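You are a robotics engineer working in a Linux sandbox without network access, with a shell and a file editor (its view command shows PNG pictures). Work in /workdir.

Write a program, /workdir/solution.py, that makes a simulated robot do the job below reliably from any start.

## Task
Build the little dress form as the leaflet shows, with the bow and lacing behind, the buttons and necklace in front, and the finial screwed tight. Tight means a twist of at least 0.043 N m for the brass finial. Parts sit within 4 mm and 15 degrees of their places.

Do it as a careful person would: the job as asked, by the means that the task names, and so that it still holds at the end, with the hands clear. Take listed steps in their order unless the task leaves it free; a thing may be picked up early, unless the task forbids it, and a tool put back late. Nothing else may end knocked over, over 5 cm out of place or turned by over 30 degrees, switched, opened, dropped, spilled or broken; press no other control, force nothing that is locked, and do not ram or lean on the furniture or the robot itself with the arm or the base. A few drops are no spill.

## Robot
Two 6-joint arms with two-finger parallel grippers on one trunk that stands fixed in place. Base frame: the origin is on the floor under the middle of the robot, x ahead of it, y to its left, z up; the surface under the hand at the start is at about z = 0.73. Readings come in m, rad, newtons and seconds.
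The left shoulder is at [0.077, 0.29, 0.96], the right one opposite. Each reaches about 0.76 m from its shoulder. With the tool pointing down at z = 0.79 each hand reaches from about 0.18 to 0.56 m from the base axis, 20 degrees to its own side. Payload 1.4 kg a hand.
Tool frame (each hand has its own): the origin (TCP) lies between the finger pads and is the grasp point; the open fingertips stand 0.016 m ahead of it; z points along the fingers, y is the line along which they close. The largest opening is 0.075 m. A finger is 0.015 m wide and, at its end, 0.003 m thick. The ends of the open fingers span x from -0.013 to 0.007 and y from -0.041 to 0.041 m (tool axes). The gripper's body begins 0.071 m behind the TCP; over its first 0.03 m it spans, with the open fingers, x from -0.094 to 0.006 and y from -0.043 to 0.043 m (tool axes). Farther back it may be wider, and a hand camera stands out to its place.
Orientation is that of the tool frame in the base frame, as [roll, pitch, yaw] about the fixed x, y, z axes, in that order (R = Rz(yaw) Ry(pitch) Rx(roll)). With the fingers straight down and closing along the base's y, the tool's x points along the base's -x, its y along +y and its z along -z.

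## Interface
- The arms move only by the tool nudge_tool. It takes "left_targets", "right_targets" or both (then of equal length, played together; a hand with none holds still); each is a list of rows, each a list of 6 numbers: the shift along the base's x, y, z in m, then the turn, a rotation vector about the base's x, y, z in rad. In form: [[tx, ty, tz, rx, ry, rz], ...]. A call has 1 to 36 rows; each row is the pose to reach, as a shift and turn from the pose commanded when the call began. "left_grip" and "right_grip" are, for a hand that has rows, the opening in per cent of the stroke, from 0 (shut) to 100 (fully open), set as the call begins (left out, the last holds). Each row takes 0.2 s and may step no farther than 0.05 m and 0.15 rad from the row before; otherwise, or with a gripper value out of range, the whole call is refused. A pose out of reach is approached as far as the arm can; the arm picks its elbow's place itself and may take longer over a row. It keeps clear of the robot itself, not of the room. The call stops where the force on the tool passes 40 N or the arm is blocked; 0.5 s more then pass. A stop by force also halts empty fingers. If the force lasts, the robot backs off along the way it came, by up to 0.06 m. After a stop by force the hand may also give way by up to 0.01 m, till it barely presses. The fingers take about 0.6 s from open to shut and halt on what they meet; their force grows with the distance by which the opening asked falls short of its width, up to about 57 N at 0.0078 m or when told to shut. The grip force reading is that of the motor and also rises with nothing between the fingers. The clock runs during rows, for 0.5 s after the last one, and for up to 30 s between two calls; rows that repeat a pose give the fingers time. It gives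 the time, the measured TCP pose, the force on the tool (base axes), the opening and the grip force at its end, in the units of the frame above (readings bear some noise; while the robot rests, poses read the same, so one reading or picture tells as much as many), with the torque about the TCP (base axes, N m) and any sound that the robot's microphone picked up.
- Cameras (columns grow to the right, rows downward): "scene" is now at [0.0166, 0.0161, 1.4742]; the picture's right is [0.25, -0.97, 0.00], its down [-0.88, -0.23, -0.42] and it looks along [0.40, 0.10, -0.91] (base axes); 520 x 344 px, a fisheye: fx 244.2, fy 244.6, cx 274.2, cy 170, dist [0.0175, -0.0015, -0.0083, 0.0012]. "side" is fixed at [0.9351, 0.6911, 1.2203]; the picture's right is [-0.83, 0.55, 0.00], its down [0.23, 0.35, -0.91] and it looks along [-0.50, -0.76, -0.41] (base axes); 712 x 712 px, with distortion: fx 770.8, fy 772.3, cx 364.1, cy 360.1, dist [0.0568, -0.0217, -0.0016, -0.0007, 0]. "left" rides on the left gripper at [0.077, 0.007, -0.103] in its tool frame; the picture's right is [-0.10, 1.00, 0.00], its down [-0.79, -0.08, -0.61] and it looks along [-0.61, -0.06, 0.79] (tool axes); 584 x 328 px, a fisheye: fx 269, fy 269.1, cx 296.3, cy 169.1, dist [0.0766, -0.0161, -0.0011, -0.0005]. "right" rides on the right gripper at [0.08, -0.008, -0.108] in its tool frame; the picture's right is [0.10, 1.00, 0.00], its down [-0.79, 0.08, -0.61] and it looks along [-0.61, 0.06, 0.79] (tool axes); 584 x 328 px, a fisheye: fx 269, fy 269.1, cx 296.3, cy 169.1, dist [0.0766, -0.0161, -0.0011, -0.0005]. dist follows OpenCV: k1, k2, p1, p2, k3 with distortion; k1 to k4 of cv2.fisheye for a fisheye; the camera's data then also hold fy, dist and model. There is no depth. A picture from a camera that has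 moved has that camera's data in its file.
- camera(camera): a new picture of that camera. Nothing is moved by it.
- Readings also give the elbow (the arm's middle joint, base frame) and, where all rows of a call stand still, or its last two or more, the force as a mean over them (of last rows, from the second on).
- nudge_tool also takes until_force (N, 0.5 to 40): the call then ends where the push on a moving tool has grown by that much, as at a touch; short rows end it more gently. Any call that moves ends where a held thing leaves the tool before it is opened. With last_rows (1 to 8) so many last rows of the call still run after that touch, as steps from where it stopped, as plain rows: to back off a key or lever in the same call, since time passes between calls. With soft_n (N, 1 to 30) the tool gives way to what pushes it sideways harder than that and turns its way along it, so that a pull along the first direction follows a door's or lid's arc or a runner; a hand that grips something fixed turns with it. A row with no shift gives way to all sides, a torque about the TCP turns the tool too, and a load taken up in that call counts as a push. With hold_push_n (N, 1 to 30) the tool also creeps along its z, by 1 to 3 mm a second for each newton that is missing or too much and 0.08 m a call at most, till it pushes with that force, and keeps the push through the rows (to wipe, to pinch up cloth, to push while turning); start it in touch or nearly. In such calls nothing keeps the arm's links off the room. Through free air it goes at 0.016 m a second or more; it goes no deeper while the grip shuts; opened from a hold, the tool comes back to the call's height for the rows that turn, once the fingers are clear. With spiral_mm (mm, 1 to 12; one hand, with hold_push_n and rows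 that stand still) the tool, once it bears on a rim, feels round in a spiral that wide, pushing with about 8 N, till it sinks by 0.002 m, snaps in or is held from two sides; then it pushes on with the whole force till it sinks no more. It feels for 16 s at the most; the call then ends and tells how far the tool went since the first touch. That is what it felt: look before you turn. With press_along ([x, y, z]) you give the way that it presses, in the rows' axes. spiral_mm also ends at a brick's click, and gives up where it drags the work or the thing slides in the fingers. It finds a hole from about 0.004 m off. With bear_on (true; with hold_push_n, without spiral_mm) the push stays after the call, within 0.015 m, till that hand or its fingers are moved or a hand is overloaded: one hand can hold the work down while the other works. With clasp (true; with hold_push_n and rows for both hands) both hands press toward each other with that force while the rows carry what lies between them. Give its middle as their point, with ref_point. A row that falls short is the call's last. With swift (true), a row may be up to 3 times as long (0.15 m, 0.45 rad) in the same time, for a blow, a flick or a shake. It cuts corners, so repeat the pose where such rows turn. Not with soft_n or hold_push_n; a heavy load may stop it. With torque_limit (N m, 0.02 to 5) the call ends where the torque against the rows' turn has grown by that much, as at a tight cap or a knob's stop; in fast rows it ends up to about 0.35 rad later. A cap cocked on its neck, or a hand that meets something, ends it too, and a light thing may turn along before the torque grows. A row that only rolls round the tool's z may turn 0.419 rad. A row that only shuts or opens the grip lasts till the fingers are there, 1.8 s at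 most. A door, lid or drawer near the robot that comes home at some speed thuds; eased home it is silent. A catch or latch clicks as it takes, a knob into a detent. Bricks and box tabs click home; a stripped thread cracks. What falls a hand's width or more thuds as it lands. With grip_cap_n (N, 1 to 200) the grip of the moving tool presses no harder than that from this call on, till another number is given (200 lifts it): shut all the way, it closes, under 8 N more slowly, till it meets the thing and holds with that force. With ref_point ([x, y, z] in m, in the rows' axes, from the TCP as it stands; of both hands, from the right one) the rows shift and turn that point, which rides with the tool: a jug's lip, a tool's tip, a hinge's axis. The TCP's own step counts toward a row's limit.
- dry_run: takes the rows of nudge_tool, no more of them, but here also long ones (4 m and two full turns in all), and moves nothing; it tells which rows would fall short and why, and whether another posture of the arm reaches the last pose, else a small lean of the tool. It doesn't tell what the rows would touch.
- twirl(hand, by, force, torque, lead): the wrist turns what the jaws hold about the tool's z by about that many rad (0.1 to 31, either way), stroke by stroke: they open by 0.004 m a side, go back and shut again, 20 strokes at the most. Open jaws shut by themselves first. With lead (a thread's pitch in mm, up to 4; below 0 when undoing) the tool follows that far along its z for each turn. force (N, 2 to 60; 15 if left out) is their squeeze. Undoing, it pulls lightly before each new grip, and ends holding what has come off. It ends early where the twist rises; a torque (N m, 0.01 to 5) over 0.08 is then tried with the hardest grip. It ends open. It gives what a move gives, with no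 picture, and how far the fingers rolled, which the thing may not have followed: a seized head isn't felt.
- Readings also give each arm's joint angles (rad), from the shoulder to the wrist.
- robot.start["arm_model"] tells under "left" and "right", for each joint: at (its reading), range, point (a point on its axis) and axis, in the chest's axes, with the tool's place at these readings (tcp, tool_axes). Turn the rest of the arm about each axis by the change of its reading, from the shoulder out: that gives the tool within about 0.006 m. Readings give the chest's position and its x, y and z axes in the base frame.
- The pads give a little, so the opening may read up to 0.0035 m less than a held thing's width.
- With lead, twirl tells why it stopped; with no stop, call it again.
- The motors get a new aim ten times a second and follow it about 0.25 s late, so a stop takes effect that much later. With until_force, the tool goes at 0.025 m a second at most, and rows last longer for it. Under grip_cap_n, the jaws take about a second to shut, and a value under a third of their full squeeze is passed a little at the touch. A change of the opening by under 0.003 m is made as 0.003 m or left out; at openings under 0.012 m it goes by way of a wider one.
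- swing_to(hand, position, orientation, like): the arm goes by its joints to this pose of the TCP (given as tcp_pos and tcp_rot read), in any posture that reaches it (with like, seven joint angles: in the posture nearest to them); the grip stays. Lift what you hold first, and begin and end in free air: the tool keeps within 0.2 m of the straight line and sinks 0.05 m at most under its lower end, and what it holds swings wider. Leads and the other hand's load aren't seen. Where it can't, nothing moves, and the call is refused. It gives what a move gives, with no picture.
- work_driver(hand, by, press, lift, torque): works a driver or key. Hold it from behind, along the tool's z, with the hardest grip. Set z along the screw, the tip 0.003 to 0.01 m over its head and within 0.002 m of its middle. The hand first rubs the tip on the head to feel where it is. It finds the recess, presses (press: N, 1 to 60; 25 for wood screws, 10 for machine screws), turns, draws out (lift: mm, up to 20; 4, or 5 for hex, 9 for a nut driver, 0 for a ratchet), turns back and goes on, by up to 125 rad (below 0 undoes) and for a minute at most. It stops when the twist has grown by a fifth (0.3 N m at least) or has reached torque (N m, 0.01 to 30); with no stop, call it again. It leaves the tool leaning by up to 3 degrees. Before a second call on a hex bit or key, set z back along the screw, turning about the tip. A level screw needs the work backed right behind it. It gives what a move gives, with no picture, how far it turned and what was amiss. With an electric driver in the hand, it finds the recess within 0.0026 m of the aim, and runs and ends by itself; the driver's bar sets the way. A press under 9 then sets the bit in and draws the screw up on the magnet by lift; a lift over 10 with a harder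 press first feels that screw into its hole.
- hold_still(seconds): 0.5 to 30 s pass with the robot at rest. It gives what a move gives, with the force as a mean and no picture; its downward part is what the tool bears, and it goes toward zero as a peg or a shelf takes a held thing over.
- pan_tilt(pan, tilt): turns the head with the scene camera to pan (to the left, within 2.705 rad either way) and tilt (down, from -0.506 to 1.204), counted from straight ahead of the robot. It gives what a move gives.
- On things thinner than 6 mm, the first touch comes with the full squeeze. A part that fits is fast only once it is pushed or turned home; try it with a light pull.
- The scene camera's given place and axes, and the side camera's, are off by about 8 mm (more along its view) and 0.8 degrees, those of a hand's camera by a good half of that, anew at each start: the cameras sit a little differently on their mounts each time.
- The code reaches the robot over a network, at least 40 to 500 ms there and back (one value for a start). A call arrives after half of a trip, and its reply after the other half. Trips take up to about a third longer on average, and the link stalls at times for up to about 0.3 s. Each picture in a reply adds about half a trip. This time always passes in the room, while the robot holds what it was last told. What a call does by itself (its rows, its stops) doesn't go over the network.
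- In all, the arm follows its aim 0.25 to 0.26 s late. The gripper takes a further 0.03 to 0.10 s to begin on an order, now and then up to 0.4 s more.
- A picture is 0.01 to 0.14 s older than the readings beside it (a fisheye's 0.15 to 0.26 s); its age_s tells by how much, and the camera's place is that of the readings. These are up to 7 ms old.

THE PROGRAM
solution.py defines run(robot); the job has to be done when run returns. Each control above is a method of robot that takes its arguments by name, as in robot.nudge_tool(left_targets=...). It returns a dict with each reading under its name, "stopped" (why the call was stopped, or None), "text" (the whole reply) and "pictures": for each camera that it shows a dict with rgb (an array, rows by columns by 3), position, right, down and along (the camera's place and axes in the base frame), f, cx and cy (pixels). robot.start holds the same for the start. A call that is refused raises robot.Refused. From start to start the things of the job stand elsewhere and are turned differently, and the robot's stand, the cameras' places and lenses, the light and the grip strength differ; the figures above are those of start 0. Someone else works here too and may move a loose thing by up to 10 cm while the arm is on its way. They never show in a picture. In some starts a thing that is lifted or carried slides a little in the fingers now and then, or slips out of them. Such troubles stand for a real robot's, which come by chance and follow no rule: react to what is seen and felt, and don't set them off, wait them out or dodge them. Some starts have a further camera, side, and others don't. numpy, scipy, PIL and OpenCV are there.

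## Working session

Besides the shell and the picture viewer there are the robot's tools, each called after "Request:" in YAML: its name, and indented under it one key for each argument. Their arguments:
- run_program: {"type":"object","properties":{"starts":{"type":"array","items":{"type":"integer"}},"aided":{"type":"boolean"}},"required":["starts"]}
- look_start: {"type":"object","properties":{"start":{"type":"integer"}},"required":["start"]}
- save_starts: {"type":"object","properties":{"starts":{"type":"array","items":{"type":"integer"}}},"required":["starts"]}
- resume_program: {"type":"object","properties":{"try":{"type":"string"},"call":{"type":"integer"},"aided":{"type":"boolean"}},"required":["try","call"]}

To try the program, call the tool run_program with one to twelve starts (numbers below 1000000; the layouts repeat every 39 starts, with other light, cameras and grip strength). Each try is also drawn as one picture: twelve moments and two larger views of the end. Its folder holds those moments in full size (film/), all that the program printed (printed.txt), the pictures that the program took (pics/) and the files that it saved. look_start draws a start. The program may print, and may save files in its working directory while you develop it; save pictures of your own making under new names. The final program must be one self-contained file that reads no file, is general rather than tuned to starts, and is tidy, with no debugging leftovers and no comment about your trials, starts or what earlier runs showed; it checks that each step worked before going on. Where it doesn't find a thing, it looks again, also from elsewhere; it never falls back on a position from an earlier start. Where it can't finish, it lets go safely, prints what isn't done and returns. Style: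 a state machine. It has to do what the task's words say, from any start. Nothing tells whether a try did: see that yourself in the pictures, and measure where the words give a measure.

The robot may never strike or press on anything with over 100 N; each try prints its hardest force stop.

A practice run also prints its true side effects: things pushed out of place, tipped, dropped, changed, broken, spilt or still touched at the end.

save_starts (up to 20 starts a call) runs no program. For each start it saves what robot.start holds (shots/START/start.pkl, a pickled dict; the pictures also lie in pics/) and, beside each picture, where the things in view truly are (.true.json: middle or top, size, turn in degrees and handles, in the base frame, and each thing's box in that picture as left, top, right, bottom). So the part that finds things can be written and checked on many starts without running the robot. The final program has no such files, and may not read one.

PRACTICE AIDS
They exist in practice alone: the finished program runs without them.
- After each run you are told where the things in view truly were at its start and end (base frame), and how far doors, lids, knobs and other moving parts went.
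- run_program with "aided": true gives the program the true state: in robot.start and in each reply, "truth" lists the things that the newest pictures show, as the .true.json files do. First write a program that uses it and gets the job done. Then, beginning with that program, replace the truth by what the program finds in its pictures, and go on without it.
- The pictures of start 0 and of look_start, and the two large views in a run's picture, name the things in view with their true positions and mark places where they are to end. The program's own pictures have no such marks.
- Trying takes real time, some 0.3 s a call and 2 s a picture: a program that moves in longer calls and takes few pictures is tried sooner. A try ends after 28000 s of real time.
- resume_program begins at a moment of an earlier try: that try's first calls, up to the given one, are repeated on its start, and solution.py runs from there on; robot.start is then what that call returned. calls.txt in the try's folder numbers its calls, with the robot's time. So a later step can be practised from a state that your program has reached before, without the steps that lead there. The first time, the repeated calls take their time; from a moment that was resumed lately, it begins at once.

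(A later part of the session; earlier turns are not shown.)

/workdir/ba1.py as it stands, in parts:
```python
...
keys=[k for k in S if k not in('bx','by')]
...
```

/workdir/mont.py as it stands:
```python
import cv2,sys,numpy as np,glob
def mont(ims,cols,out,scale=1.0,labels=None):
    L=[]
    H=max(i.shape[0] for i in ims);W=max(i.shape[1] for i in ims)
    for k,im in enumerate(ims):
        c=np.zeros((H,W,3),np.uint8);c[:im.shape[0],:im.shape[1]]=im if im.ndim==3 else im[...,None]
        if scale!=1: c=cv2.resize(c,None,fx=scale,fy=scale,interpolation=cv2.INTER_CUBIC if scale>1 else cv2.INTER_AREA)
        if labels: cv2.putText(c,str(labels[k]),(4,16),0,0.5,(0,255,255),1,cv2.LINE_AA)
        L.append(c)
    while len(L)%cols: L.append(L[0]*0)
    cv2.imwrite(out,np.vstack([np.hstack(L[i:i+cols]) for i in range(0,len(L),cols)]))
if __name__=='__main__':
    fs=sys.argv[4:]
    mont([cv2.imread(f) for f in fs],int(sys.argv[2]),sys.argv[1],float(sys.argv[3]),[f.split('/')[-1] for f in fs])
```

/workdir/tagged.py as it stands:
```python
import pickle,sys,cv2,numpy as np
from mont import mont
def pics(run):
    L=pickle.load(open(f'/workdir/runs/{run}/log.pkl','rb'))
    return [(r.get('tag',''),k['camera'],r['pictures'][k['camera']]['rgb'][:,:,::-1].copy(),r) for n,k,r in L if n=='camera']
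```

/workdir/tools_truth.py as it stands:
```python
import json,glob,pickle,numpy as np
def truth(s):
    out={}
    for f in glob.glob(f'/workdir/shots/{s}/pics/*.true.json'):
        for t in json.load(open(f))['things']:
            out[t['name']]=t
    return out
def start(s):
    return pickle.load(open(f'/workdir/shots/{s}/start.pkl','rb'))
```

```bash
cd /workdir; cat fit0.py ba0.py exp/common.py
```

```text
from vis0 import *
from scipy.ndimage import gaussian_filter1d as g1
def prep(v):
    im=v['c']['rgb'].astype(np.float32);v['im']=im
    m=np.zeros(im.shape[:2],np.uint8)
    pl=np.array([[212,122],[232,130],[228,250],[300,275],[352,275],[355,140],[380,135],[500,270],[500,328],[70,328],[75,270],[120,205]])
    if v['h']=='left': pl=np.array([[584,0]])+pl*[-1,1]+[8,0]
    cv2.fillPoly(m,[pl.astype(np.int32)],1);m=cv2.dilate(m,np.ones((15,15),np.uint8))
    yy,xx=np.mgrid[:328,:584];m[np.hypot(xx-296,yy-169)>300]=1
    v['mask']=m
def profiles(im,uv,n,L,ds=0.5):
    d=np.arange(-L,L+1e-6,ds);t=np.c_[-n[:,1],n[:,0]];out=0
    for a in (-1,0,1):
        g=(uv[:,None]+d[None,:,None]*n[:,None]+a*t[:,None]).astype(np.float32)
        out=out+cv2.remap(im,g[...,0],g[...,1],cv2.INTER_CUBIC,borderMode=cv2.BORDER_REPLICATE)
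    return d,out/3
def peaks(d,s,K=3):
    m=np.zeros_like(s);ok=(s[:,1:-1]>s[:,:-2])&(s[:,1:-1]>=s[:,2:]);m[:,1:-1]=np.where(ok,s[:,1:-1],0).clip(0)
    i=np.argsort(-m,1)[:,:K].clip(1,len(d)-2);r=np.arange(len(s))[:,None]
    a,b,c=s[r,i-1],s[r,i],s[r,i+1];o=((a-c)/(2*np.minimum(a-2*b+c,-1e-9))).clip(-.5,.5)
    return d[i]+o*(d[1]-d[0]),m[r,i]
def measure(v,uv,n,kind,L,wpx=None):
    d,p=profiles(v['im'],uv,n,L+3)
    lg=np.log(p.clip(0)+12);warm=lg[...,0]-.5*(lg[...,1]+lg[...,2])
    if kind=='board':
        lin=(p.clip(0)/255)**2.2
        s=g1(warm,2,axis=1,order=1)*10
        if L<5:
            s2=g1(lin[...,0]**.75,1.5,axis=1,order=1);s=s2/(g1(lin[...,0]**.75,6,axis=1)+.01)*4*(g1(s,3,axis=1)>0.1)
        o,w=peaks(d,s);return o,(w/0.5).clip(0,1)**2
    if kind=='wire':
        y=(p[...,0]-p[...,2]*.9)/(g1(p.mean(-1),8,axis=1)+15)
        sg=max(1.6,np.median(wpx)*.8)
        s=-g1(y,sg,axis=1,order=2)*sg*sg
        o,w=peaks(d,s);return o,(w/0.08).clip(0,1)**2
    lin=(p.clip(0)/255)**1.6
    g=np.linalg.norm(g1(lin,1.5,axis=1,order=1),axis=-1)/(g1(lin.mean(-1),6,axis=1)+.02)
    o,w=peaks(d,g);return o,(w/0.1).clip(0,1)**2
def circle(r,z,N):
    a=np.arange(N)*2*np.pi/N;return np.c_[r*np.cos(a),r*np.sin(a),z+0*a],np.c_[-np.sin(a),np.cos(a),0*a]
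def seg(a,b,N):
    a=np.array(a,float);b=np.array(b,float);t=(np.arange(N)+.5)/N;return a+t[:,None]*(b-a),np.tile((b-a)/np.linalg.norm(b-a),(N,1))
S0=dict(bx=.422,by=.157,fr=.047,fz0=0.0005,fz1=.004,
 Lr0=.067,Lr1=.061,Mr0=.056,Mr1=.050,Sr0=.044,Sr1=.036,Lz0=.0015,Mz0=.0015,Sz0=.0015,Lz1=.013,Mz1=.013,Sz1=.013,Lzs=.0015,Mzs=.0015,Szs=.0015,Lze=.0015,Mze=.0015,Sze=.0015)
def model(name,S):
    if 'board' in name:
        x,y=S['bx'],S['by'];c=[(-x,-y,.009),(x,-y,.009),(x,y,.009),(-x,y,.009)]
        l=[seg(c[i],c[(i+1)%4],90 if i%2==0 else 34) for i in range(4)];kind='board'
    elif 'foot' in name:
        l=[circle(S['fr'],S['fz0'],80),circle(S['fr'],S['fz1'],80)];kind='edge'
    else:
        k=name[0].upper();l=[circle(S[k+'r0'],S[k+'z0'],96),circle(S[k+'r1'],S[k+'z1'],96)];kind='wire'
        for i in range(4):
            a=i*np.pi/2;u=np.array([np.cos(a),np.sin(a),0]);l.append(seg(u*.016+[0,0,S[k+'zs']],u*(S0[k+'r1']-.006)+[0,0,S[k+'ze']],10))
    return np.vstack([a for a,b in l]),np.vstack([b for a,b in l]),kind
def observe(v,T,name,S,L):
    P,tg,kind=model(name,S);M=inv(v['T'])@T;Pc=app(M,P);uv,J=proj(v['c'],Pc,True)
    t=np.einsum('nij,nj->ni',J,tg@M[:3,:3].T);n=np.c_[t[:,1],-t[:,0]]/np.linalg.norm(t,axis=1)[:,None]
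    out=np.c_[tg[:,1],-tg[:,0],0*tg[:,0]];n*=np.sign(np.einsum('ni,nij,nj->n',n,J,out@M[:3,:3].T))[:,None]
    ok=(uv[:,0]>4)&(uv[:,0]<579)&(uv[:,1]>4)&(uv[:,1]<323)
    ok[ok]=v['mask'][uv[ok,1].astype(int),uv[ok,0].astype(int)]==0
    eye=inv(M)[:3,3]
    if 'foot' in name:
        f=((eye-P)*out).sum(1)>0;ok&=np.where(np.arange(160)<80,f,~f)
    if 'hoop' in name:
        gap=np.linalg.norm(uv[:96,None]-uv[None,96:192],axis=-1);ok[:96]&=gap.min(1)>5;ok[96:192]&=gap.min(0)>5
    i=np.nonzero(ok)[0]
    if len(i)<5: return None
    o,w=measure(v,uv[i],n[i],kind,L,.0024*269/np.linalg.norm(Pc[i],axis=1))
    return dict(name=name,i=i,n=n[i],d=(uv[i]*n[i]).sum(1)[:,None]+o,w=w)
def resid(v,T,ob,S,sig):
    P=model(ob['name'],S)[0][ob['i']];M=inv(v['T'])@T;Pc=app(M,P);uv,J=proj(v['c'],Pc,True)
    g=np.einsum('ni,nij->nj',ob['n'],J);e=ob['d']-(uv*ob['n']).sum(1)[:,None]
    k=ob['w']*np.exp(-.5*(e/sig)**2);s=k.sum(1);r=(k*e).sum(1)/(s+1e-12);w=s/(s+.15)
    go=g@M[:3,:3]
    return r,w,-np.c_[g,np.cross(Pc,g)],np.c_[go,np.cross(P,go)],go
NAMES=['teal project board','cast foot','large skirt hoop','middle skirt hoop','small skirt hoop']
def fitview(v,W,S,sched,T0):
    for L,sigs,names in sched:
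        obs=[o for o in (observe(v,W[n],n,S,L) for n in names) if o]
        for sig in sigs:
            H=np.diag([1/.01**2]*3+[1/.05**2]*3);b=H@diff(v['T'],T0)
            for ob in obs:
                r,w,J,_,_=resid(v,W[ob['name']],ob,S,sig);w=w/sig**2;H+=J.T@(J*w[:,None]);b+=J.T@(w*r)
            v['T']=v['T']@step(np.linalg.solve(H,b))
    v['obs']=obs;v['H']=H
def show(v,W,S,s=1):
    im=cv2.resize(v['c']['rgb'][:,:,::-1],None,fx=s,fy=s,interpolation=cv2.INTER_CUBIC)
    for ob in v['obs']:
        r,w,*_=resid(v,W[ob['name']],ob,S,1);uv=proj(v['c'],app(inv(v['T'])@W[ob['name']],model(ob['name'],S)[0][ob['i']]))
        draw(im,uv[w>.5],(0,0,255),s);draw(im,uv[w<=.5],(255,0,0),s)
    return im
if __name__=='__main__':
    import sys
    from mont import mont
    V,T,L=load(sys.argv[1]);W={n:tpose(T[n]) for n in NAMES};S=dict(S0)
    for v in V:
        prep(v);v['T']=campose(v['c']);T0=v['T'].copy()
        fitview(v,W,S,[(30,[12,12,8,8,5,5],NAMES[:1]),(15,[6,6,4,4,3],NAMES[:2]),(8,[3,3,2,2,1.5],NAMES[:2]),(4,[1.5,1,1],NAMES)],T0)
    pickle.dump((V,W),open('/tmp/f.pkl','wb'))
    mont([show(V[i],W,S,1.5) for i in (1,20,30,40,57,66)],2,'pics/a.png')
from fit0 import *
import sys
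np.set_printoptions(precision=2,suppress=True,linewidth=170)
Q0=np.array([0,0,np.pi/2,np.pi/2,np.pi/2,0])
def geom(sd):
    ax=np.array([[0,0,-sd],[0,1,0],[0,1,0],[0,1,0],[sd,0,0],[0,0,sd]],float)
    pt=np.array([[.06,0,.92],[.08,0,.96],[.08,0,1.224],[.325,0,1.284],[.325,0,1.21],[.325,0,1.21]])+[0,.3*sd,0]
    return ax,pt,pose(np.diag([-1.,1,-1]),[.281,.3*sd,1.0437])
COM=np.array([[.07,0,.95],[.08,0,1.092],[.2,0,1.278],[.325,0,1.25],[.325,0,1.19],[.325,0,1.13]]);MASS=np.array([.1,1.47,.98,.47,.4,.7])
def fk(sd,q):
    ax,pt,T0=geom(sd);T=np.eye(4);A=[];P=[];C=[]
    for i in range(6):
        A.append(T[:3,:3]@ax[i]);P.append(app(T,pt[i]));R=rot(ax[i]*(q[i]-Q0[i]));T=T@pose(R,pt[i]-R@pt[i]);C.append(app(T,COM[i]+[0,.3*sd,0]))
    A,P,C=map(np.array,(A,P,C))
    tau=np.array([A[i]@np.cross(C[i:]-P[i],MASS[i:,None]*[0,0,-9.81]).sum(0) for i in range(6)])
    return T@T0,A,P,tau
def mount(sd):
    al=np.array([-.6095,-.0595*sd,.7905]);ri=np.array([-.0975*sd,.9953,0]);R=Rot.from_matrix(np.array([ri,np.cross(al,ri),al]).T).as_matrix()
    return pose(R,[.0798,.0078*sd,-.108])
def ba(V,W,S,keys,iters,sig,intr=False):
    nv=len(V);names=[n for n in W if 'board' not in n];o1=6*nv;o2=o1+3*len(names);o3=o2+len(keys);N=o3+4
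    for it in range(iters):
        H=np.zeros((N,N));b=np.zeros(N);tot=0;sq=0
        dS={}
        for n in W:
            P0=model(n,S)[0];dS[n]=np.stack([(model(n,{**S,k:S[k]+1e-4})[0]-P0)/1e-4 for k in keys],-1)
        for j,v in enumerate(V):
            s=slice(6*j,6*j+6);H0=np.diag([1/.006**2]*3+[1/.03**2]*3);H[s,s]+=H0;b[s]+=H0@diff(v['T'],v['prior'])
            for ob in v['obs']:
                n=ob['name'];r,w,Jv,Jp,go=resid(v,W[n],ob,S,sig);tot+=w.sum();sq+=(w*r*r).sum();w=w/.5**2
                uv=proj(v['c'],app(inv(v['T'])@W[n],model(n,S)[0][ob['i']]))-[v['c']['cx'],v['c']['cy']];rad=(uv*ob['n']).sum(1)
                J=np.c_[Jv,np.einsum('ni,nik->nk',go,dS[n][ob['i']]),rad,rad*(uv**2).sum(1)/269**2,ob['n']];ix=np.r_[6*j:6*j+6,o2:N]
                if n in names: J=np.c_[J,Jp[:,[0,1,5]]];ix=np.r_[ix,o1+3*names.index(n)+np.arange(3)]
                H[np.ix_(ix,ix)]+=J.T@(J*w[:,None]);b[ix]+=J.T@(w*r)
        H[np.arange(o1,o3),np.arange(o1,o3)]+=1/.005**2
        for k,key in enumerate(keys):
            if key in('fr',): H[o2+k,o2+k]+=1/.0003**2;b[o2+k]+=(S0[key]-S[key])/.0003**2
        H[np.arange(o3,N),np.arange(o3,N)]+=1 if intr else 1e14
        d=np.linalg.solve(H,b)
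        for j,v in enumerate(V):
            v['T']=v['T']@step(d[6*j:6*j+6]);v['H']=H[6*j:6*j+6,6*j:6*j+6]
        for k,n in enumerate(names): e=d[o1+3*k:o1+3*k+3];W[n]=W[n]@step([e[0],e[1],0,0,0,e[2]])
        for k,key in enumerate(keys): S[key]+=d[o2+k]
        if intr:
            for v in V:
                c=v['c'];c['f']*=1+d[o3];c['fy']*=1+d[o3];c['dist']=c['dist']+[d[o3+1],0,0,0];c['cx']+=d[o3+2];c['cy']+=d[o3+3]
    print('inl',int(tot),'rms',np.sqrt(sq/tot).round(3))
def kinfit(V,sd,use,quiet=False):
    sc=dict(off=.03,comp=.01,gs=.01,dirn=.01,mt=.005,mr=.02,bt=.003,br=.005,lt=.002,lr=.005)
    sizes=dict(off=6,comp=6,gs=6,dirn=6,mt=3,mr=3,bt=3,br=3,lt=18,lr=18)
    def unpack(x):
        o={};i=0
        for k in sizes:
            if k in use: o[k]=x[i:i+sizes[k]]*sc[k];i+=sizes[k]
            else: o[k]=np.zeros(sizes[k])
        return o
    taus=[fk(sd,v['q'])[3] for v in V]
    def pred(o,v,tau):
        q=v['q']+o['off']+o['comp']*tau+o['gs']*np.tanh(tau/.05)+o['dirn']*np.tanh((v['q']-v['qp'])/.01)
        return step(np.r_[o['bt'],o['br']])@fk(sd,q)[0]@pose(p=o['mt'])@mount(sd)@pose(rot(o['mr']))
    Wt=[np.linalg.cholesky(np.linalg.inv(np.linalg.inv(v['H'])*9+np.diag([.0007**2]*3+[.003**2]*3))).T for v in V]
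    def res(x):
        o=unpack(x);return np.r_[np.concatenate([w@diff(v['T'],pred(o,v,t)) for v,t,w in zip(V,taus,Wt)]),x]
    from scipy.optimize import least_squares
    r=least_squares(res,np.zeros(sum(sizes[k] for k in use)),loss='soft_l1',max_nfev=15);o=unpack(r.x)
    E=[]
    for v,t in zip(V,taus):
        v['prior']=pred(o,v,t);Tt=v['T']@inv(mount(sd));Tp=v['prior']@inv(mount(sd));E.append(np.r_[(Tt[:3,3]-Tp[:3,3])*1000,np.degrees(Rot.from_matrix(Tt[:3,:3]@Tp[:3,:3].T).as_rotvec())])
    E=np.array(E)
    if not quiet:
        print(sd,use,'cost',round(r.cost,1),'med abs',np.median(abs(E),0))
        for k in use: print('    ',k,o[k]*(1000 if k[-1]=='t' else 57.3))
    return E,o
if __name__=='__main__':
    V,T,L=load(sys.argv[1]);W={n:tpose(T[n]) for n in NAMES};S=dict(S0)
    for v in V:
        prep(v);v['T']=campose(v['c']);T0=v['T'].copy();v['prior']=T0
        fitview(v,W,S,[(30,[12,12,8,8,5,5],NAMES[:1]),(15,[6,6,4,4,3],NAMES[:2]),(8,[3,3,2,2,1.5],NAMES[:2]),(4,[1.5,1,1],NAMES)],T0)
    for k in range(3):
        ba(V,W,S,list(S),4,1.2 if k==0 else .8,k==2)
        for h,sd in(('left',1),('right',-1)): kinfit([v for v in V if v['h']==h],sd,['off','comp','mt','mr'],True)
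        for v in V:
            v['T']=v['prior'].copy();fitview(v,W,S,[(10,[4,4,3,2],NAMES),(4,[1.5,1,1],NAMES)],v['prior'])
    ba(V,W,S,list(S),6,.7,True)
    print({k:round(float(x)*1000,2) for k,x in S.items()});c=V[0]['c'];print(c['f'],c['cx'],c['cy'],c['dist']*100)
    for n in W: print(n,diff(tpose(T[n]),W[n])*1000)
    pickle.dump((V,W,S),open(f'/tmp/{sys.argv[1]}.pkl','wb'))
    for h,sd in(('left',1),('right',-1)):
        for use in (['off','mt','mr'],['off','comp','mt','mr'],['off','comp','gs','dirn','mt','mr','bt','br']): kinfit([v for v in V if v['h']==h],sd,use)
import numpy as np, pickle, time, sys
sys.path.insert(0,'/workdir')
from scipy.spatial.transform import Rotation as Rot
from kin1 import ik, ok, toolR
class X:
    def __init__(s,robot):
        s.robot=robot; s.LOG=[('start',{},robot.start)]; s.last=robot.start
        s.T={t['name']:t for t in robot.start.get('truth',[])}
    def call(s,name,quiet=True,**k):
        try: r=getattr(s.robot,name)(**k)
        except s.robot.Refused as e:
            print('refused',name,e); return None
        if r.get('stopped') or not quiet: print(name,r.get('t'),r.get('stopped'))
        s.LOG.append((name,k,r))
        if 't' in r: s.last=r
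        return r
    def swing(s,h,p,R):
        return s.call('swing_to',hand=h,position=list(map(float,p)),orientation=Rot.from_matrix(R).as_euler('xyz').tolist())
    def save(s): pickle.dump(s.LOG,open('log.pkl','wb'))
from ba0 import fk, mount
from vis0 import pose, inv, rot, rz, app, tpose, diff
SD={'left':1,'right':-1}
class Y(X):
    def __init__(s,robot,run):
        X.__init__(s,robot); s.cal={h:pickle.load(open(f'/tmp/cal_{run}_{h}.pkl','rb')) for h in SD}; s.cmd={h:s.read(h) for h in SD}
    def read(s,h): return pose(Rot.from_euler('xyz',s.last[h+'_tcp_rot']).as_matrix(),s.last[h+'_tcp_pos'])
    def nominal(s,h,T):
        o=s.cal[h];q=ik(SD[h],T[:3,3]-o['bt'],T[:3,:3])
        if q is None: return None
        tau=fk(SD[h],q)[3];q=q-o['off']-o['comp']*tau-o['gs']*np.tanh(tau/.05)
        return fk(SD[h],q)[0] if ok(q,0.02) else None
    def true(s,h):
        T=s.read(h);o=s.cal[h];q=ik(SD[h],T[:3,3],T[:3,:3]);tau=fk(SD[h],q)[3]
        return pose(p=o['bt'])@fk(SD[h],q+o['off']+o['comp']*tau+o['gs']*np.tanh(tau/.05))[0]
    def go(s,h,T):
        N=s.nominal(h,T)
        if N is None: print('unreachable',h,T[:3,3]); return None
        r=s.swing(h,N[:3,3],N[:3,:3])
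        if r: s.cmd[h]=N
        return r
    def rows(s,h,Ns,**k):
        C=s.cmd[h];rows=[np.r_[N[:3,3]-C[:3,3],Rot.from_matrix(N[:3,:3]@C[:3,:3].T).as_rotvec()].tolist() for N in Ns]
        if 'grip' in k: k[h+'_grip']=k.pop('grip')
        r=s.call('nudge_tool',**{h+'_targets':rows},**k)
        if r: s.cmd[h]=Ns[-1] if not r['stopped'] else s.read(h)
        return r
    def line(s,h,T,ds=.02,da=.1,**k):
        N=s.nominal(h,T)
        if N is None: print('unreachable',h,T[:3,3]); return None
        C=s.cmd[h];d=N[:3,3]-C[:3,3];w=Rot.from_matrix(N[:3,:3]@C[:3,:3].T).as_rotvec()
        n=min(36,int(max(np.linalg.norm(d)/ds,np.linalg.norm(w)/da))+1)
        return s.rows(h,[pose(rot(w*t)@C[:3,:3],C[:3,3]+d*t) for t in np.arange(1,n+1)/n],**k)
    def grip(s,h,g,**k): return s.rows(h,[s.cmd[h]],grip=g,**k)
    def err(s,h,T):
        A=s.true(h);return np.r_[(A[:3,3]-T[:3,3])*1000,np.degrees(Rot.from_matrix(A[:3,:3]@T[:3,:3].T).as_rotvec())].round(2)
    def pic(s,h,tag=''):
        r=s.call('camera',camera=h);r['tag']=tag;return r
def TP(p,az,tilt): return pose(toolR(np.radians(az),np.radians(tilt)),p)
np.set_printoptions(precision=4,suppress=True,linewidth=170)
def tr(r,*ns):
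    return [(t['name'][:9],t['centre'],t['yaw'],t['tilt']) for t in r.get('truth',[]) if any(n in t['name'] for n in ns)]
def see(x,cam,tag,*ns):
    r=x.pic(cam,tag)
    for t in r.get('truth',[]): x.T[t['name']]=t
    if ns: print(tag,tr(r,*ns))
    return r
from kin1 import LO,HI
ORDER=['cast foot','turned column','large skirt hoop','middle skirt hoop','small skirt hoop','hip block','corset block','bust block','neck piece']
def margin(h,T):
    q=ik(SD[h],T[:3,3],T[:3,:3])
    if q is None: return -1
    return min((q-LO).min(),(HI-q).min(),q[2]-.65)
def up(T,d):
    U=T.copy();U[2,3]+=d;return U
```

View /workdir/start0/pics/000_scene.png

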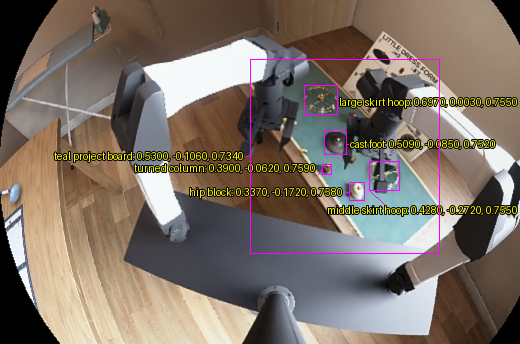

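View /workdir/start0/pics/000_side.png

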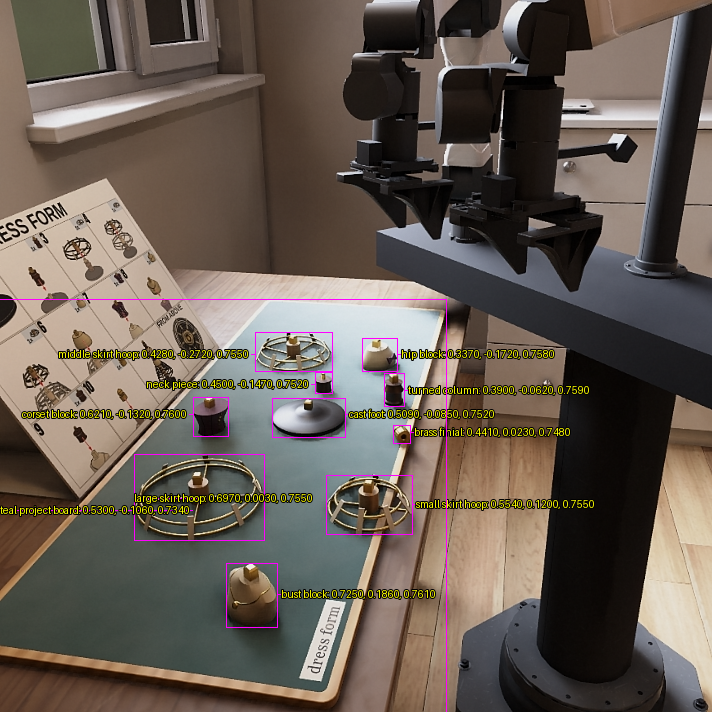

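```bash
cd /workdir; cat exp/build.py; cat ba1.py; ls /tmp/*.pkl; ls runs/018_start2 runs/018_start2/pics | head -40; python -c "
from tools_truth import *
t=truth(0)
for k,v in t.items(): print(v)
d=start(0); print(d.keys()); print({k:{kk:(vv if kk!='rgb' else vv.shape) for kk,vv in v.items()} for k,v in d['pictures'].items()})
"; which gcc cc g++; python -c "import numba" 
```

```text
import sys; sys.path.insert(0,'/workdir/exp')
from common import *
def run(robot):
    x=Y(robot,'005_start2')
    try: body(x)
    finally: x.save()
H={'turned column':41,'large skirt hoop':33,'middle skirt hoop':33,'small skirt hoop':33,'hip block':39,'corset block':43,'bust block':45,'neck piece':26}
OFF={'hip block':-.005,'corset block':.002,'bust block':.001}
PARK={'left':TP([.30,.30,.95],0,10),'right':TP([.30,-.30,.95],0,10)}
def axis(t):
    y=np.radians(t['yaw']);o=OFF.get(t['name'],0)
    return np.array([t['centre'][0]-o*np.sin(y),t['centre'][1]+o*np.cos(y),t['foot_top_z'][0]])
def tcp(n,p,az,tilt):
    if n=='neck piece': g=.011;b=.010
    else: g=H[n]/1000-.0055;b=.011
    T=TP(p+[0,0,g],az,tilt);T[:3,3]-=b*T[:3,2]-.003*T[:3,0]*(1-min(1,tilt/30));return T
def plan(n,p0,y0,p1,ys,tilts=range(0,51,5),hands=SD):
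    best=None
    for h in hands:
        for k in range(4):
            for t in tilts:
                A=tcp(n,p0,y0+90*k,t);m=min(margin(h,A),margin(h,up(A,.04)))
                if m<.12: continue
                for y in ys:
                    B=tcp(n,p1,y+90*k,t);mm=min(m,margin(h,B),margin(h,up(B,.035)))
                    s=min(mm,.4)-abs(t-25)*.003
                    if mm>.12 and (best is None or s>best[0]): best=(s,h,A,B,t,y)
    return best
def move(x,n,b,stack):
    s,h,A,B,t,y=b;print(n,h,t,y,round(s,2))
    x.grip(h,60 if n=='neck piece' else 35);x.go(h,up(A,.04));c0=axis(x.T[n]);see(x,h,'above')
    if np.linalg.norm(c0-axis(x.T[n]))>.005: print('moved');x.go(h,PARK[h]);return False
    x.line(h,A,ds=.01);x.line(h,A);see(x,h,'at')
    r=x.grip(h,0);print('  width',r[h+'_width']);see(x,h,'held');x.line(h,up(A,.04));see(x,h,'  lifted',n)
    top=B[2,3]+.035
    for T in (up(A,max(.04,min(top-A[2,3],.1))),):
        if margin(h,T)>.05: x.line(h,T)
    if stack is not None:
        M=up(B,.035);d=np.r_[M[:2,3]-[.06,.3*SD[h]],0];M[:3,3]-=d/np.linalg.norm(d)*.13;M[2,3]+=.01
        x.go(h,M);see(x,h,'mid');x.line(h,up(B,.035));see(x,h,'over')
    else: x.go(h,up(B,.035))
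    A=up(B,.015);x.line(h,A);x.line(h,A);see(x,h,'  before',n)
    if stack is not None:
        B=B.copy();B[:2,3]+=stack[:2]-axis(x.T[n])[:2];A=up(B,.015);x.line(h,A);x.line(h,A);see(x,h,'  before',n)
    x.line(h,up(B,-.001),ds=.002,until_force=8);print('  ',x.err(h,B));see(x,h,'down')
    x.grip(h,60 if n=='neck piece' else 35);x.line(h,up(B,.035));see(x,h,'  released',n)
    if stack is not None: x.line(h,M);see(x,h,'back')
    x.go(h,PARK[h]);return True
def body(x):
    for h in SD: x.go(h,PARK[h])
    f=np.array([.4728,-.0452,.755])
    for n in ORDER[1:]:
        t=x.T[n];ys=[-135] if 'block' in n else [-135+90*k for k in range(4)]
        b=plan(n,axis(t),t['yaw'],f,ys)
        if b is None:
            b=plan(n,axis(t),t['yaw'],np.array([.53,.10,.739]),range(0,360,15),range(0,61,5)) 
            cand=[y for y in range(0,360,15) if plan(n,np.array([.53,.10,.739]),y,f,ys)]
            b=plan(n,axis(t),t['yaw'],np.array([.53,.10,.739]),cand,range(0,61,5))
            if b is None: print('no plan',n);return
            move(x,n,b,None);t=x.T[n];b=plan(n,axis(t),t['yaw'],f,ys)
        if not move(x,n,b,f):
            t=x.T[n];b=plan(n,axis(t),t['yaw'],f,ys);move(x,n,b,f)
        f[2]+=H[n]/1000-.011
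def G(p,az,tilt,b=.011):
    T=TP(p,az,tilt);T[:3,3]-=b*T[:3,2];return T
from ba0 import *
run=sys.argv[1]
V,W,S=pickle.load(open(f'/tmp/{run}.pkl','rb'))
V0,T,L=load(run)
S.update(bx=.420,by=.155,Lr0=.0652,Mr0=.054,Sr0=.042)
for v,v0 in zip(V,V0): v['c']=v0['c']
keys=[k for k in S if k not in('bx','by')]
use=['off','comp','gs','dirn','mt','mr','bt']
for k in range(3):
    ba(V,W,S,keys,4,1.2 if k==0 else .8)
    for h,sd in(('left',1),('right',-1)): kinfit([v for v in V if v['h']==h],sd,use,True)
    for v in V:
        v['T']=v['prior'].copy();fitview(v,W,S,[(6,[2,2,1.5],NAMES),(4,[1.5,1,1],NAMES)],v['prior'])
ba(V,W,S,keys,4,.7)
print({k:round(float(x)*1000,2) for k,x in S.items()})
for n in W: print(n,diff(tpose(T[n]),W[n])*1000)
for h,sd in(('left',1),('right',-1)):
    VV=[v for v in V if v['h']==h]
    for use in (['off','comp','mt','mr','bt'],['off','comp','gs','dirn','mt','mr','bt'],['off','comp','gs','dirn','mt','mr','bt','br','lt','lr']): E,o=kinfit(VV,sd,use)
    E,o=kinfit(VV,sd,['off','comp','gs','dirn','mt','mr','bt'],True);pickle.dump(o,open(f'/tmp/cal_{run}_{h}.pkl','wb'))
pickle.dump((V,W,S),open(f'/tmp/{run}b.pkl','wb'))
/tmp/005_start1.pkl
/tmp/005_start1b.pkl
/tmp/005_start2.pkl
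/tmp/005_start2b.pkl
/tmp/cal_005_start1_left.pkl
/tmp/cal_005_start1_right.pkl
/tmp/cal_005_start2_left.pkl
/tmp/cal_005_start2_right.pkl
/tmp/f.pkl
runs/018_start2:
calls.txt
film
film.png
log.pkl
pics
printed.txt
solution.py

runs/018_start2/pics:
000_left.json
000_left.png
000_right.json
000_right.png
000_scene.json
000_scene.png
000_side.json
000_side.png
008_left.json
008_left.png
009_side.json
009_side.png
012_left.json
012_left.png
013_side.json
013_side.png
017_left.json
017_left.png
018_side.json
018_side.png
021_left.json
021_left.png
022_side.json
022_side.png
025_left.json
025_left.png
027_side.json
027_side.png
030_left.json
030_left.png
{'name': 'cast foot', 'centre': [0.509, -0.085, 0.752], 'size': [0.094, 0.094, 0.027], 'yaw': -135.0, 'tilt': 0, 'foot_top_z': [0.739, 0.766], 'box': [164, 167, 211, 207]}
{'name': 'turned column', 'centre': [0.39, -0.062, 0.759], 'size': [0.027, 0.027, 0.041], 'yaw': -11.0, 'tilt': 0, 'foot_top_z': [0.739, 0.78], 'box': [164, 118, 188, 145]}
{'name': 'large skirt hoop', 'centre': [0.697, 0.003, 0.755], 'size': [0.138, 0.138, 0.033], 'yaw': -120.0, 'tilt': 0, 'foot_top_z': [0.739, 0.772], 'box': [241, 230, 290, 271]}
{'name': 'middle skirt hoop', 'centre': [0.428, -0.272, 0.755], 'size': [0.116, 0.116, 0.033], 'yaw': -155.0, 'tilt': 0, 'foot_top_z': [0.739, 0.772], 'box': [61, 131, 116, 187]}
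{'name': 'small skirt hoop', 'centre': [0.554, 0.12, 0.755], 'size': [0.092, 0.092, 0.033], 'yaw': -47.0, 'tilt': 0, 'foot_top_z': [0.739, 0.772], 'box': [284, 179, 336, 220]}
{'name': 'hip block', 'centre': [0.337, -0.172, 0.758], 'size': [0.058, 0.05, 0.039], 'yaw': 25.0, 'tilt': 0, 'foot_top_z': [0.739, 0.778], 'box': [85, 89, 122, 129]}
{'name': 'corset block', 'centre': [0.621, -0.132, 0.76], 'size': [0.048, 0.038, 0.043], 'yaw': -160.0, 'tilt': 0, 'foot_top_z': [0.739, 0.782]}
{'name': 'bust block', 'centre': [0.725, 0.186, 0.761], 'size': [0.057, 0.04, 0.045], 'yaw': 100.0, 'tilt': 0, 'foot_top_z': [0.739, 0.784], 'box': [333, 246, 358, 256]}
{'name': 'neck piece', 'centre': [0.45, -0.147, 0.752], 'size': [0.023, 0.023, 0.026], 'yaw': -54.0, 'tilt': 0, 'foot_top_z': [0.739, 0.765], 'box': [137, 158, 153, 175]}
{'name': 'brass finial', 'centre': [0.441, 0.023, 0.748], 'size': [0.017, 0.018, 0.022], 'yaw': -105.0, 'tilt': 90, 'foot_top_z': [0.739, 0.756], 'box': [237, 147, 249, 159]}
{'name': 'teal project board', 'centre': [0.53, -0.106, 0.734], 'size': [0.86, 0.33, 0.009], 'yaw': -135.0, 'tilt': 0, 'foot_top_z': [0.73, 0.739], 'box': [-12, -47, 375, 284]}
dict_keys(['stopped', 'text', 't', 'left_tcp_pos', 'left_tcp_rot', 'left_ft_force', 'left_wrist_torque', 'left_width', 'left_finger_force', 'left_joint angles', 'left_elbow', 'right_tcp_pos', 'right_tcp_rot', 'right_ft_force', 'right_wrist_torque', 'right_width', 'right_finger_force', 'right_joint angles', 'right_elbow', 'chest position', 'chest axes', 'head pan, tilt', 'pictures', 'arm_model'])
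{'scene': {'position': array([0.0166, 0.0161, 1.4742]), 'right': array([ 0.2486, -0.9686,  0.    ]), 'down': array([-0.8801, -0.2259, -0.4177]), 'along': array([ 0.4045,  0.1038, -0.9086]), 'f': 244.2, 'cx': 274.2, 'cy': 170.0, 'fy': 244.6, 'dist': array([ 0.0175, -0.0015, -0.0083,  0.0012]), 'model': 'fisheye', 'age_s': 0.163, 'rgb': (344, 520, 3)}, 'right': {'position': array([ 0.2273, -0.1406,  1.0677]), 'right': array([-0.1006,  0.9949, -0.0023]), 'down': array([0.7884, 0.0812, 0.6099]), 'along': array([ 0.607 ,  0.0595, -0.7924]), 'f': 269.0, 'cx': 296.3, 'cy': 169.1, 'fy': 269.1, 'dist': array([ 0.0766, -0.0161, -0.0011, -0.0005]), 'model': 'fisheye', 'age_s': 0.182, 'rgb': (328, 584, 3)}, 'left': {'position': array([0.2359, 0.1267, 1.0626]), 'right': array([ 0.0999,  0.9949, -0.0025]), 'down': array([ 0.7864, -0.0774,  0.6128]), 'along': array([ 0.6094, -0.0632, -0.7903]), 'f': 269.0, 'cx': 296.3, 'cy': 169.1, 'fy': 269.1, 'dist': array([ 0.0766, -0.0161, -0.0011, -0.0005]), 'model': 'fisheye', 'age_s': 0.234, 'rgb': (328, 584, 3)}, 'side': {'position': array([0.9351, 0.6911, 1.2203]), 'right': array([-0.834 ,  0.5518,  0.    ]), 'down': array([ 0.2289,  0.3459, -0.9099]), 'along': array([-0.5021, -0.7589, -0.4147]), 'f': 770.8, 'cx': 364.1, 'cy': 360.1, 'fy': 772.3, 'dist': array([ 0.0568, -0.0217, -0.0016, -0.0007,  0.    ]), 'model': 'radial', 'age_s': 0.109, 'rgb': (712, 712, 3)}}which: no gcc in (/usr/local/sbin:/usr/local/bin:/usr/sbin:/usr/bin:/sbin:/bin)
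which: no cc in (/usr/local/sbin:/usr/local/bin:/usr/sbin:/usr/bin:/sbin:/bin)
which: no g++ in (/usr/local/sbin:/usr/local/bin:/usr/sbin:/usr/bin:/sbin:/bin)
Traceback (most recent call last):
  File "<string>", line 1, in <module>
    import numba
ModuleNotFoundError: No module named 'numba'
```

```bash
cd /workdir; python -c "
from tagged import *
P=pics('018_start2')
print(len(P)); print([(i,t,c) for i,(t,c,im,r) in enumerate(P)])
"; cat runs/018_start2/solution.py
```

```text
131
[(0, 'grip 0 0 100', 'left'), (1, 'grip 0 0 100', 'side'), (2, 'grip 0 0 0', 'left'), (3, 'grip 0 0 0', 'side'), (4, 'grip 0 40 40', 'left'), (5, 'grip 0 40 40', 'side'), (6, 'grip 90 0 100', 'left'), (7, 'grip 90 0 100', 'side'), (8, 'grip 90 0 0', 'left'), (9, 'grip 90 0 0', 'side'), (10, 'grip -80 0 40', 'left'), (11, 'grip -80 0 40', 'side'), (12, 'grip 45 20 40', 'left'), (13, 'grip 45 20 40', 'side'), (14, 'grip 140 0 40', 'left'), (15, 'grip 140 0 40', 'side'), (16, 'near', 'left'), (17, 'at', 'left'), (18, 'held', 'left'), (19, 'lifted', 'left'), (20, 'down', 'left'), (21, 'released', 'left'), (22, 'scene', 'scene'), (23, 'above', 'left'), (24, 'at', 'left'), (25, 'held', 'left'), (26, '  lifted', 'left'), (27, 'mid', 'left'), (28, 'over', 'left'), (29, '  before', 'left'), (30, '  before', 'left'), (31, 'down', 'left'), (32, '  released', 'left'), (33, 'back', 'left'), (34, 'scene', 'scene'), (35, 'above', 'left'), (36, 'at', 'left'), (37, 'held', 'left'), (38, '  lifted', 'left'), (39, 'mid', 'left'), (40, 'over', 'left'), (41, '  before', 'left'), (42, '  before', 'left'), (43, 'down', 'left'), (44, '  released', 'left'), (45, 'back', 'left'), (46, 'scene', 'scene'), (47, 'above', 'right'), (48, 'at', 'right'), (49, 'held', 'right'), (50, '  lifted', 'right'), (51, 'mid', 'right'),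 (52, 'over', 'right'), (53, '  before', 'right'), (54, '  before', 'right'), (55, 'down', 'right'), (56, '  released', 'right'), (57, 'back', 'right'), (58, 'scene', 'scene'), (59, 'above', 'left'), (60, 'at', 'left'), (61, 'held', 'left'), (62, '  lifted', 'left'), (63, 'mid', 'left'), (64, 'over', 'left'), (65, '  before', 'left'), (66, '  before', 'left'), (67, 'down', 'left'), (68, '  released', 'left'), (69, 'back', 'left'), (70, 'scene', 'scene'), (71, 'above', 'right'), (72, 'at', 'right'), (73, 'held', 'right'), (74, '  lifted', 'right'), (75, 'mid', 'right'), (76, 'over', 'right'), (77, '  before', 'right'), (78, '  before', 'right'), (79, 'down', 'right'), (80, '  released', 'right'), (81, 'back', 'right'), (82, 'scene', 'scene'), (83, 'above', 'right'), (84, 'at', 'right'), (85, 'held', 'right'), (86, '  lifted', 'right'), (87, 'mid', 'right'), (88, 'over', 'right'), (89, '  before', 'right'), (90, '  before', 'right'), (91, 'down', 'right'), (92, '  released', 'right'), (93, 'back', 'right'), (94, 'scene', 'scene'), (95, 'above', 'left'), (96, 'at', 'left'), (97, 'held', 'left'), (98, '  lifted', 'left'), (99, '  before', 'left'), (100, 'down', 'left'), (101, '  released', 'left'), (102, 'above', 'left'), (103, 'at', 'left'), (104, 'held', 'left'), (105, '  lifted', 'left'), (106, 'mid', 'left'), (107, 'over', 'left'), (108, '  before', 'left'), (109, '  before', 'left'), (110, 'down', 'left'), (111, '  released', 'left'), (112, 'back', 'left'), (113, 'scene', 'scene'), (114, 'above', 'right'), (115, 'at', 'right'), (116, 'held', 'right'), (117, '  lifted', 'right'), (118, 'mid', 'right'), (119, 'over', 'right'), (120, '  before', 'right'), (121, '  before', 'right'), (122, 'down', 'right'), (123, '  released', 'right'), (124, 'back', 'right'), (125, 's', 'side'),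 (126, 'near', 'right'), (127, 'at', 'right'), (128, 'held', 'right'), (129, 'lifted', 'right'), (130, 'over', 'right')]
import sys; sys.path.insert(0,'/workdir/exp')
from build import *
def run(robot):
    x=Y(robot,'005_start2')
    try: body(x)
    finally: x.save()
def body(x):
    for h in SD: x.go(h,PARK[h])
    x.go('left',TP([.40,.10,.97],-90,50));x.grip('left',100)
    for az,t,g in ((0,0,100),(0,0,0),(0,40,40),(90,0,100),(90,0,0),(-80,0,40),(45,20,40),(140,0,40)):
        x.grip('right',g);x.go('right',TP([.36,-.12,.90],az,t));see(x,'left',f'grip {az} {t} {g}');see(x,'side',f'grip {az} {t} {g}')
    x.go('right',PARK['right'])
    h='left'
    d=np.array([np.cos(np.radians(156)),np.sin(np.radians(156)),0])
    c=np.array([.433,.02,.7485])-.004*d
    A=G(c+[0,0,.003],-24,40,.013);B=A.copy();B[:3,3]-=.05*A[:3,2]
    x.grip(h,40);x.go(h,up(B,.04));x.line(h,B);see(x,h,'near','fin');x.line(h,A,ds=.01);x.line(h,A);see(x,h,'at')
    r=x.grip(h,0);see(x,h,'held');x.line(h,up(A,.06));see(x,h,'lifted','fin')
    x.line(h,G([.38,.0,.84],0,20));P=G([.35,-.06,.739+.011],55,-28,.013)
    x.line(h,up(P,.05));x.line(h,P,ds=.01);see(x,h,'down','fin')
    x.grip(h,45);x.line(h,up(P,.05));see(x,h,'released','fin');x.go(h,PARK[h])
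    f=np.array([.4728,-.0452,.755])
    for n in ORDER[1:]:
        see(x,'scene','scene')
        t=x.T[n];ys=[-135] if 'block' in n else [-135+90*k for k in range(4)];hands=['left'] if 'bust' in n else SD
        b=plan(n,axis(t),t['yaw'],f,ys,hands=hands)
        if b is None:
            b=plan(n,axis(t),t['yaw'],np.array([.50,.10,.739]),[-135],range(0,61,5))
            if b is None: print('no plan',n);return
            move(x,n,b,None);t=x.T[n];b=plan(n,axis(t),t['yaw'],f,ys,hands=hands)
        if not move(x,n,b,f):
            t=x.T[n];b=plan(n,axis(t),t['yaw'],f,ys);move(x,n,b,f)
        f[2]+=H[n]/1000-.011
    see(x,'side','s','fin');h='right'
    c=np.array(x.T['brass finial']['centre']);c[2]=.739+.0095
    A=G(c,70,40,.013)
    x.grip(h,45);x.go(h,up(A,.06));see(x,h,'near','fin');x.line(h,A,ds=.01);x.line(h,A);see(x,h,'at','fin');print(x.err(h,A))
    r=x.grip(h,0);print(r[h+'_width']);see(x,h,'held','fin');x.line(h,up(A,.26));see(x,h,'lifted','fin')
    p=np.array([.473,-.045,.963+.0095+.012])
    x.line(h,G(p+[0,0,.02],90,40,.013));x.line(h,G(p,90,40,.013));x.line(h,G(p,90,40,.013));see(x,h,'over','fin','neck')
    x.call('hold_still',seconds=.5)
```

```bash
cd /workdir; python -c "
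from tagged import *
P=pics('018_start2')
ix=[23,25,35,37,42,66,71,73,78,85,90,104]
mont([P[i][2] for i in ix],3,'pics/a.png',1.0,[f'{i} {P[i][0]}' for i in ix])
ix=[114,116,118,119,121,123,126,127,128,130,34,113]
mont([P[i][2] for i in ix],3,'pics/b.png',1.0,[f'{i} {P[i][0]}' for i in ix])
"
```

```text
(no output)
```

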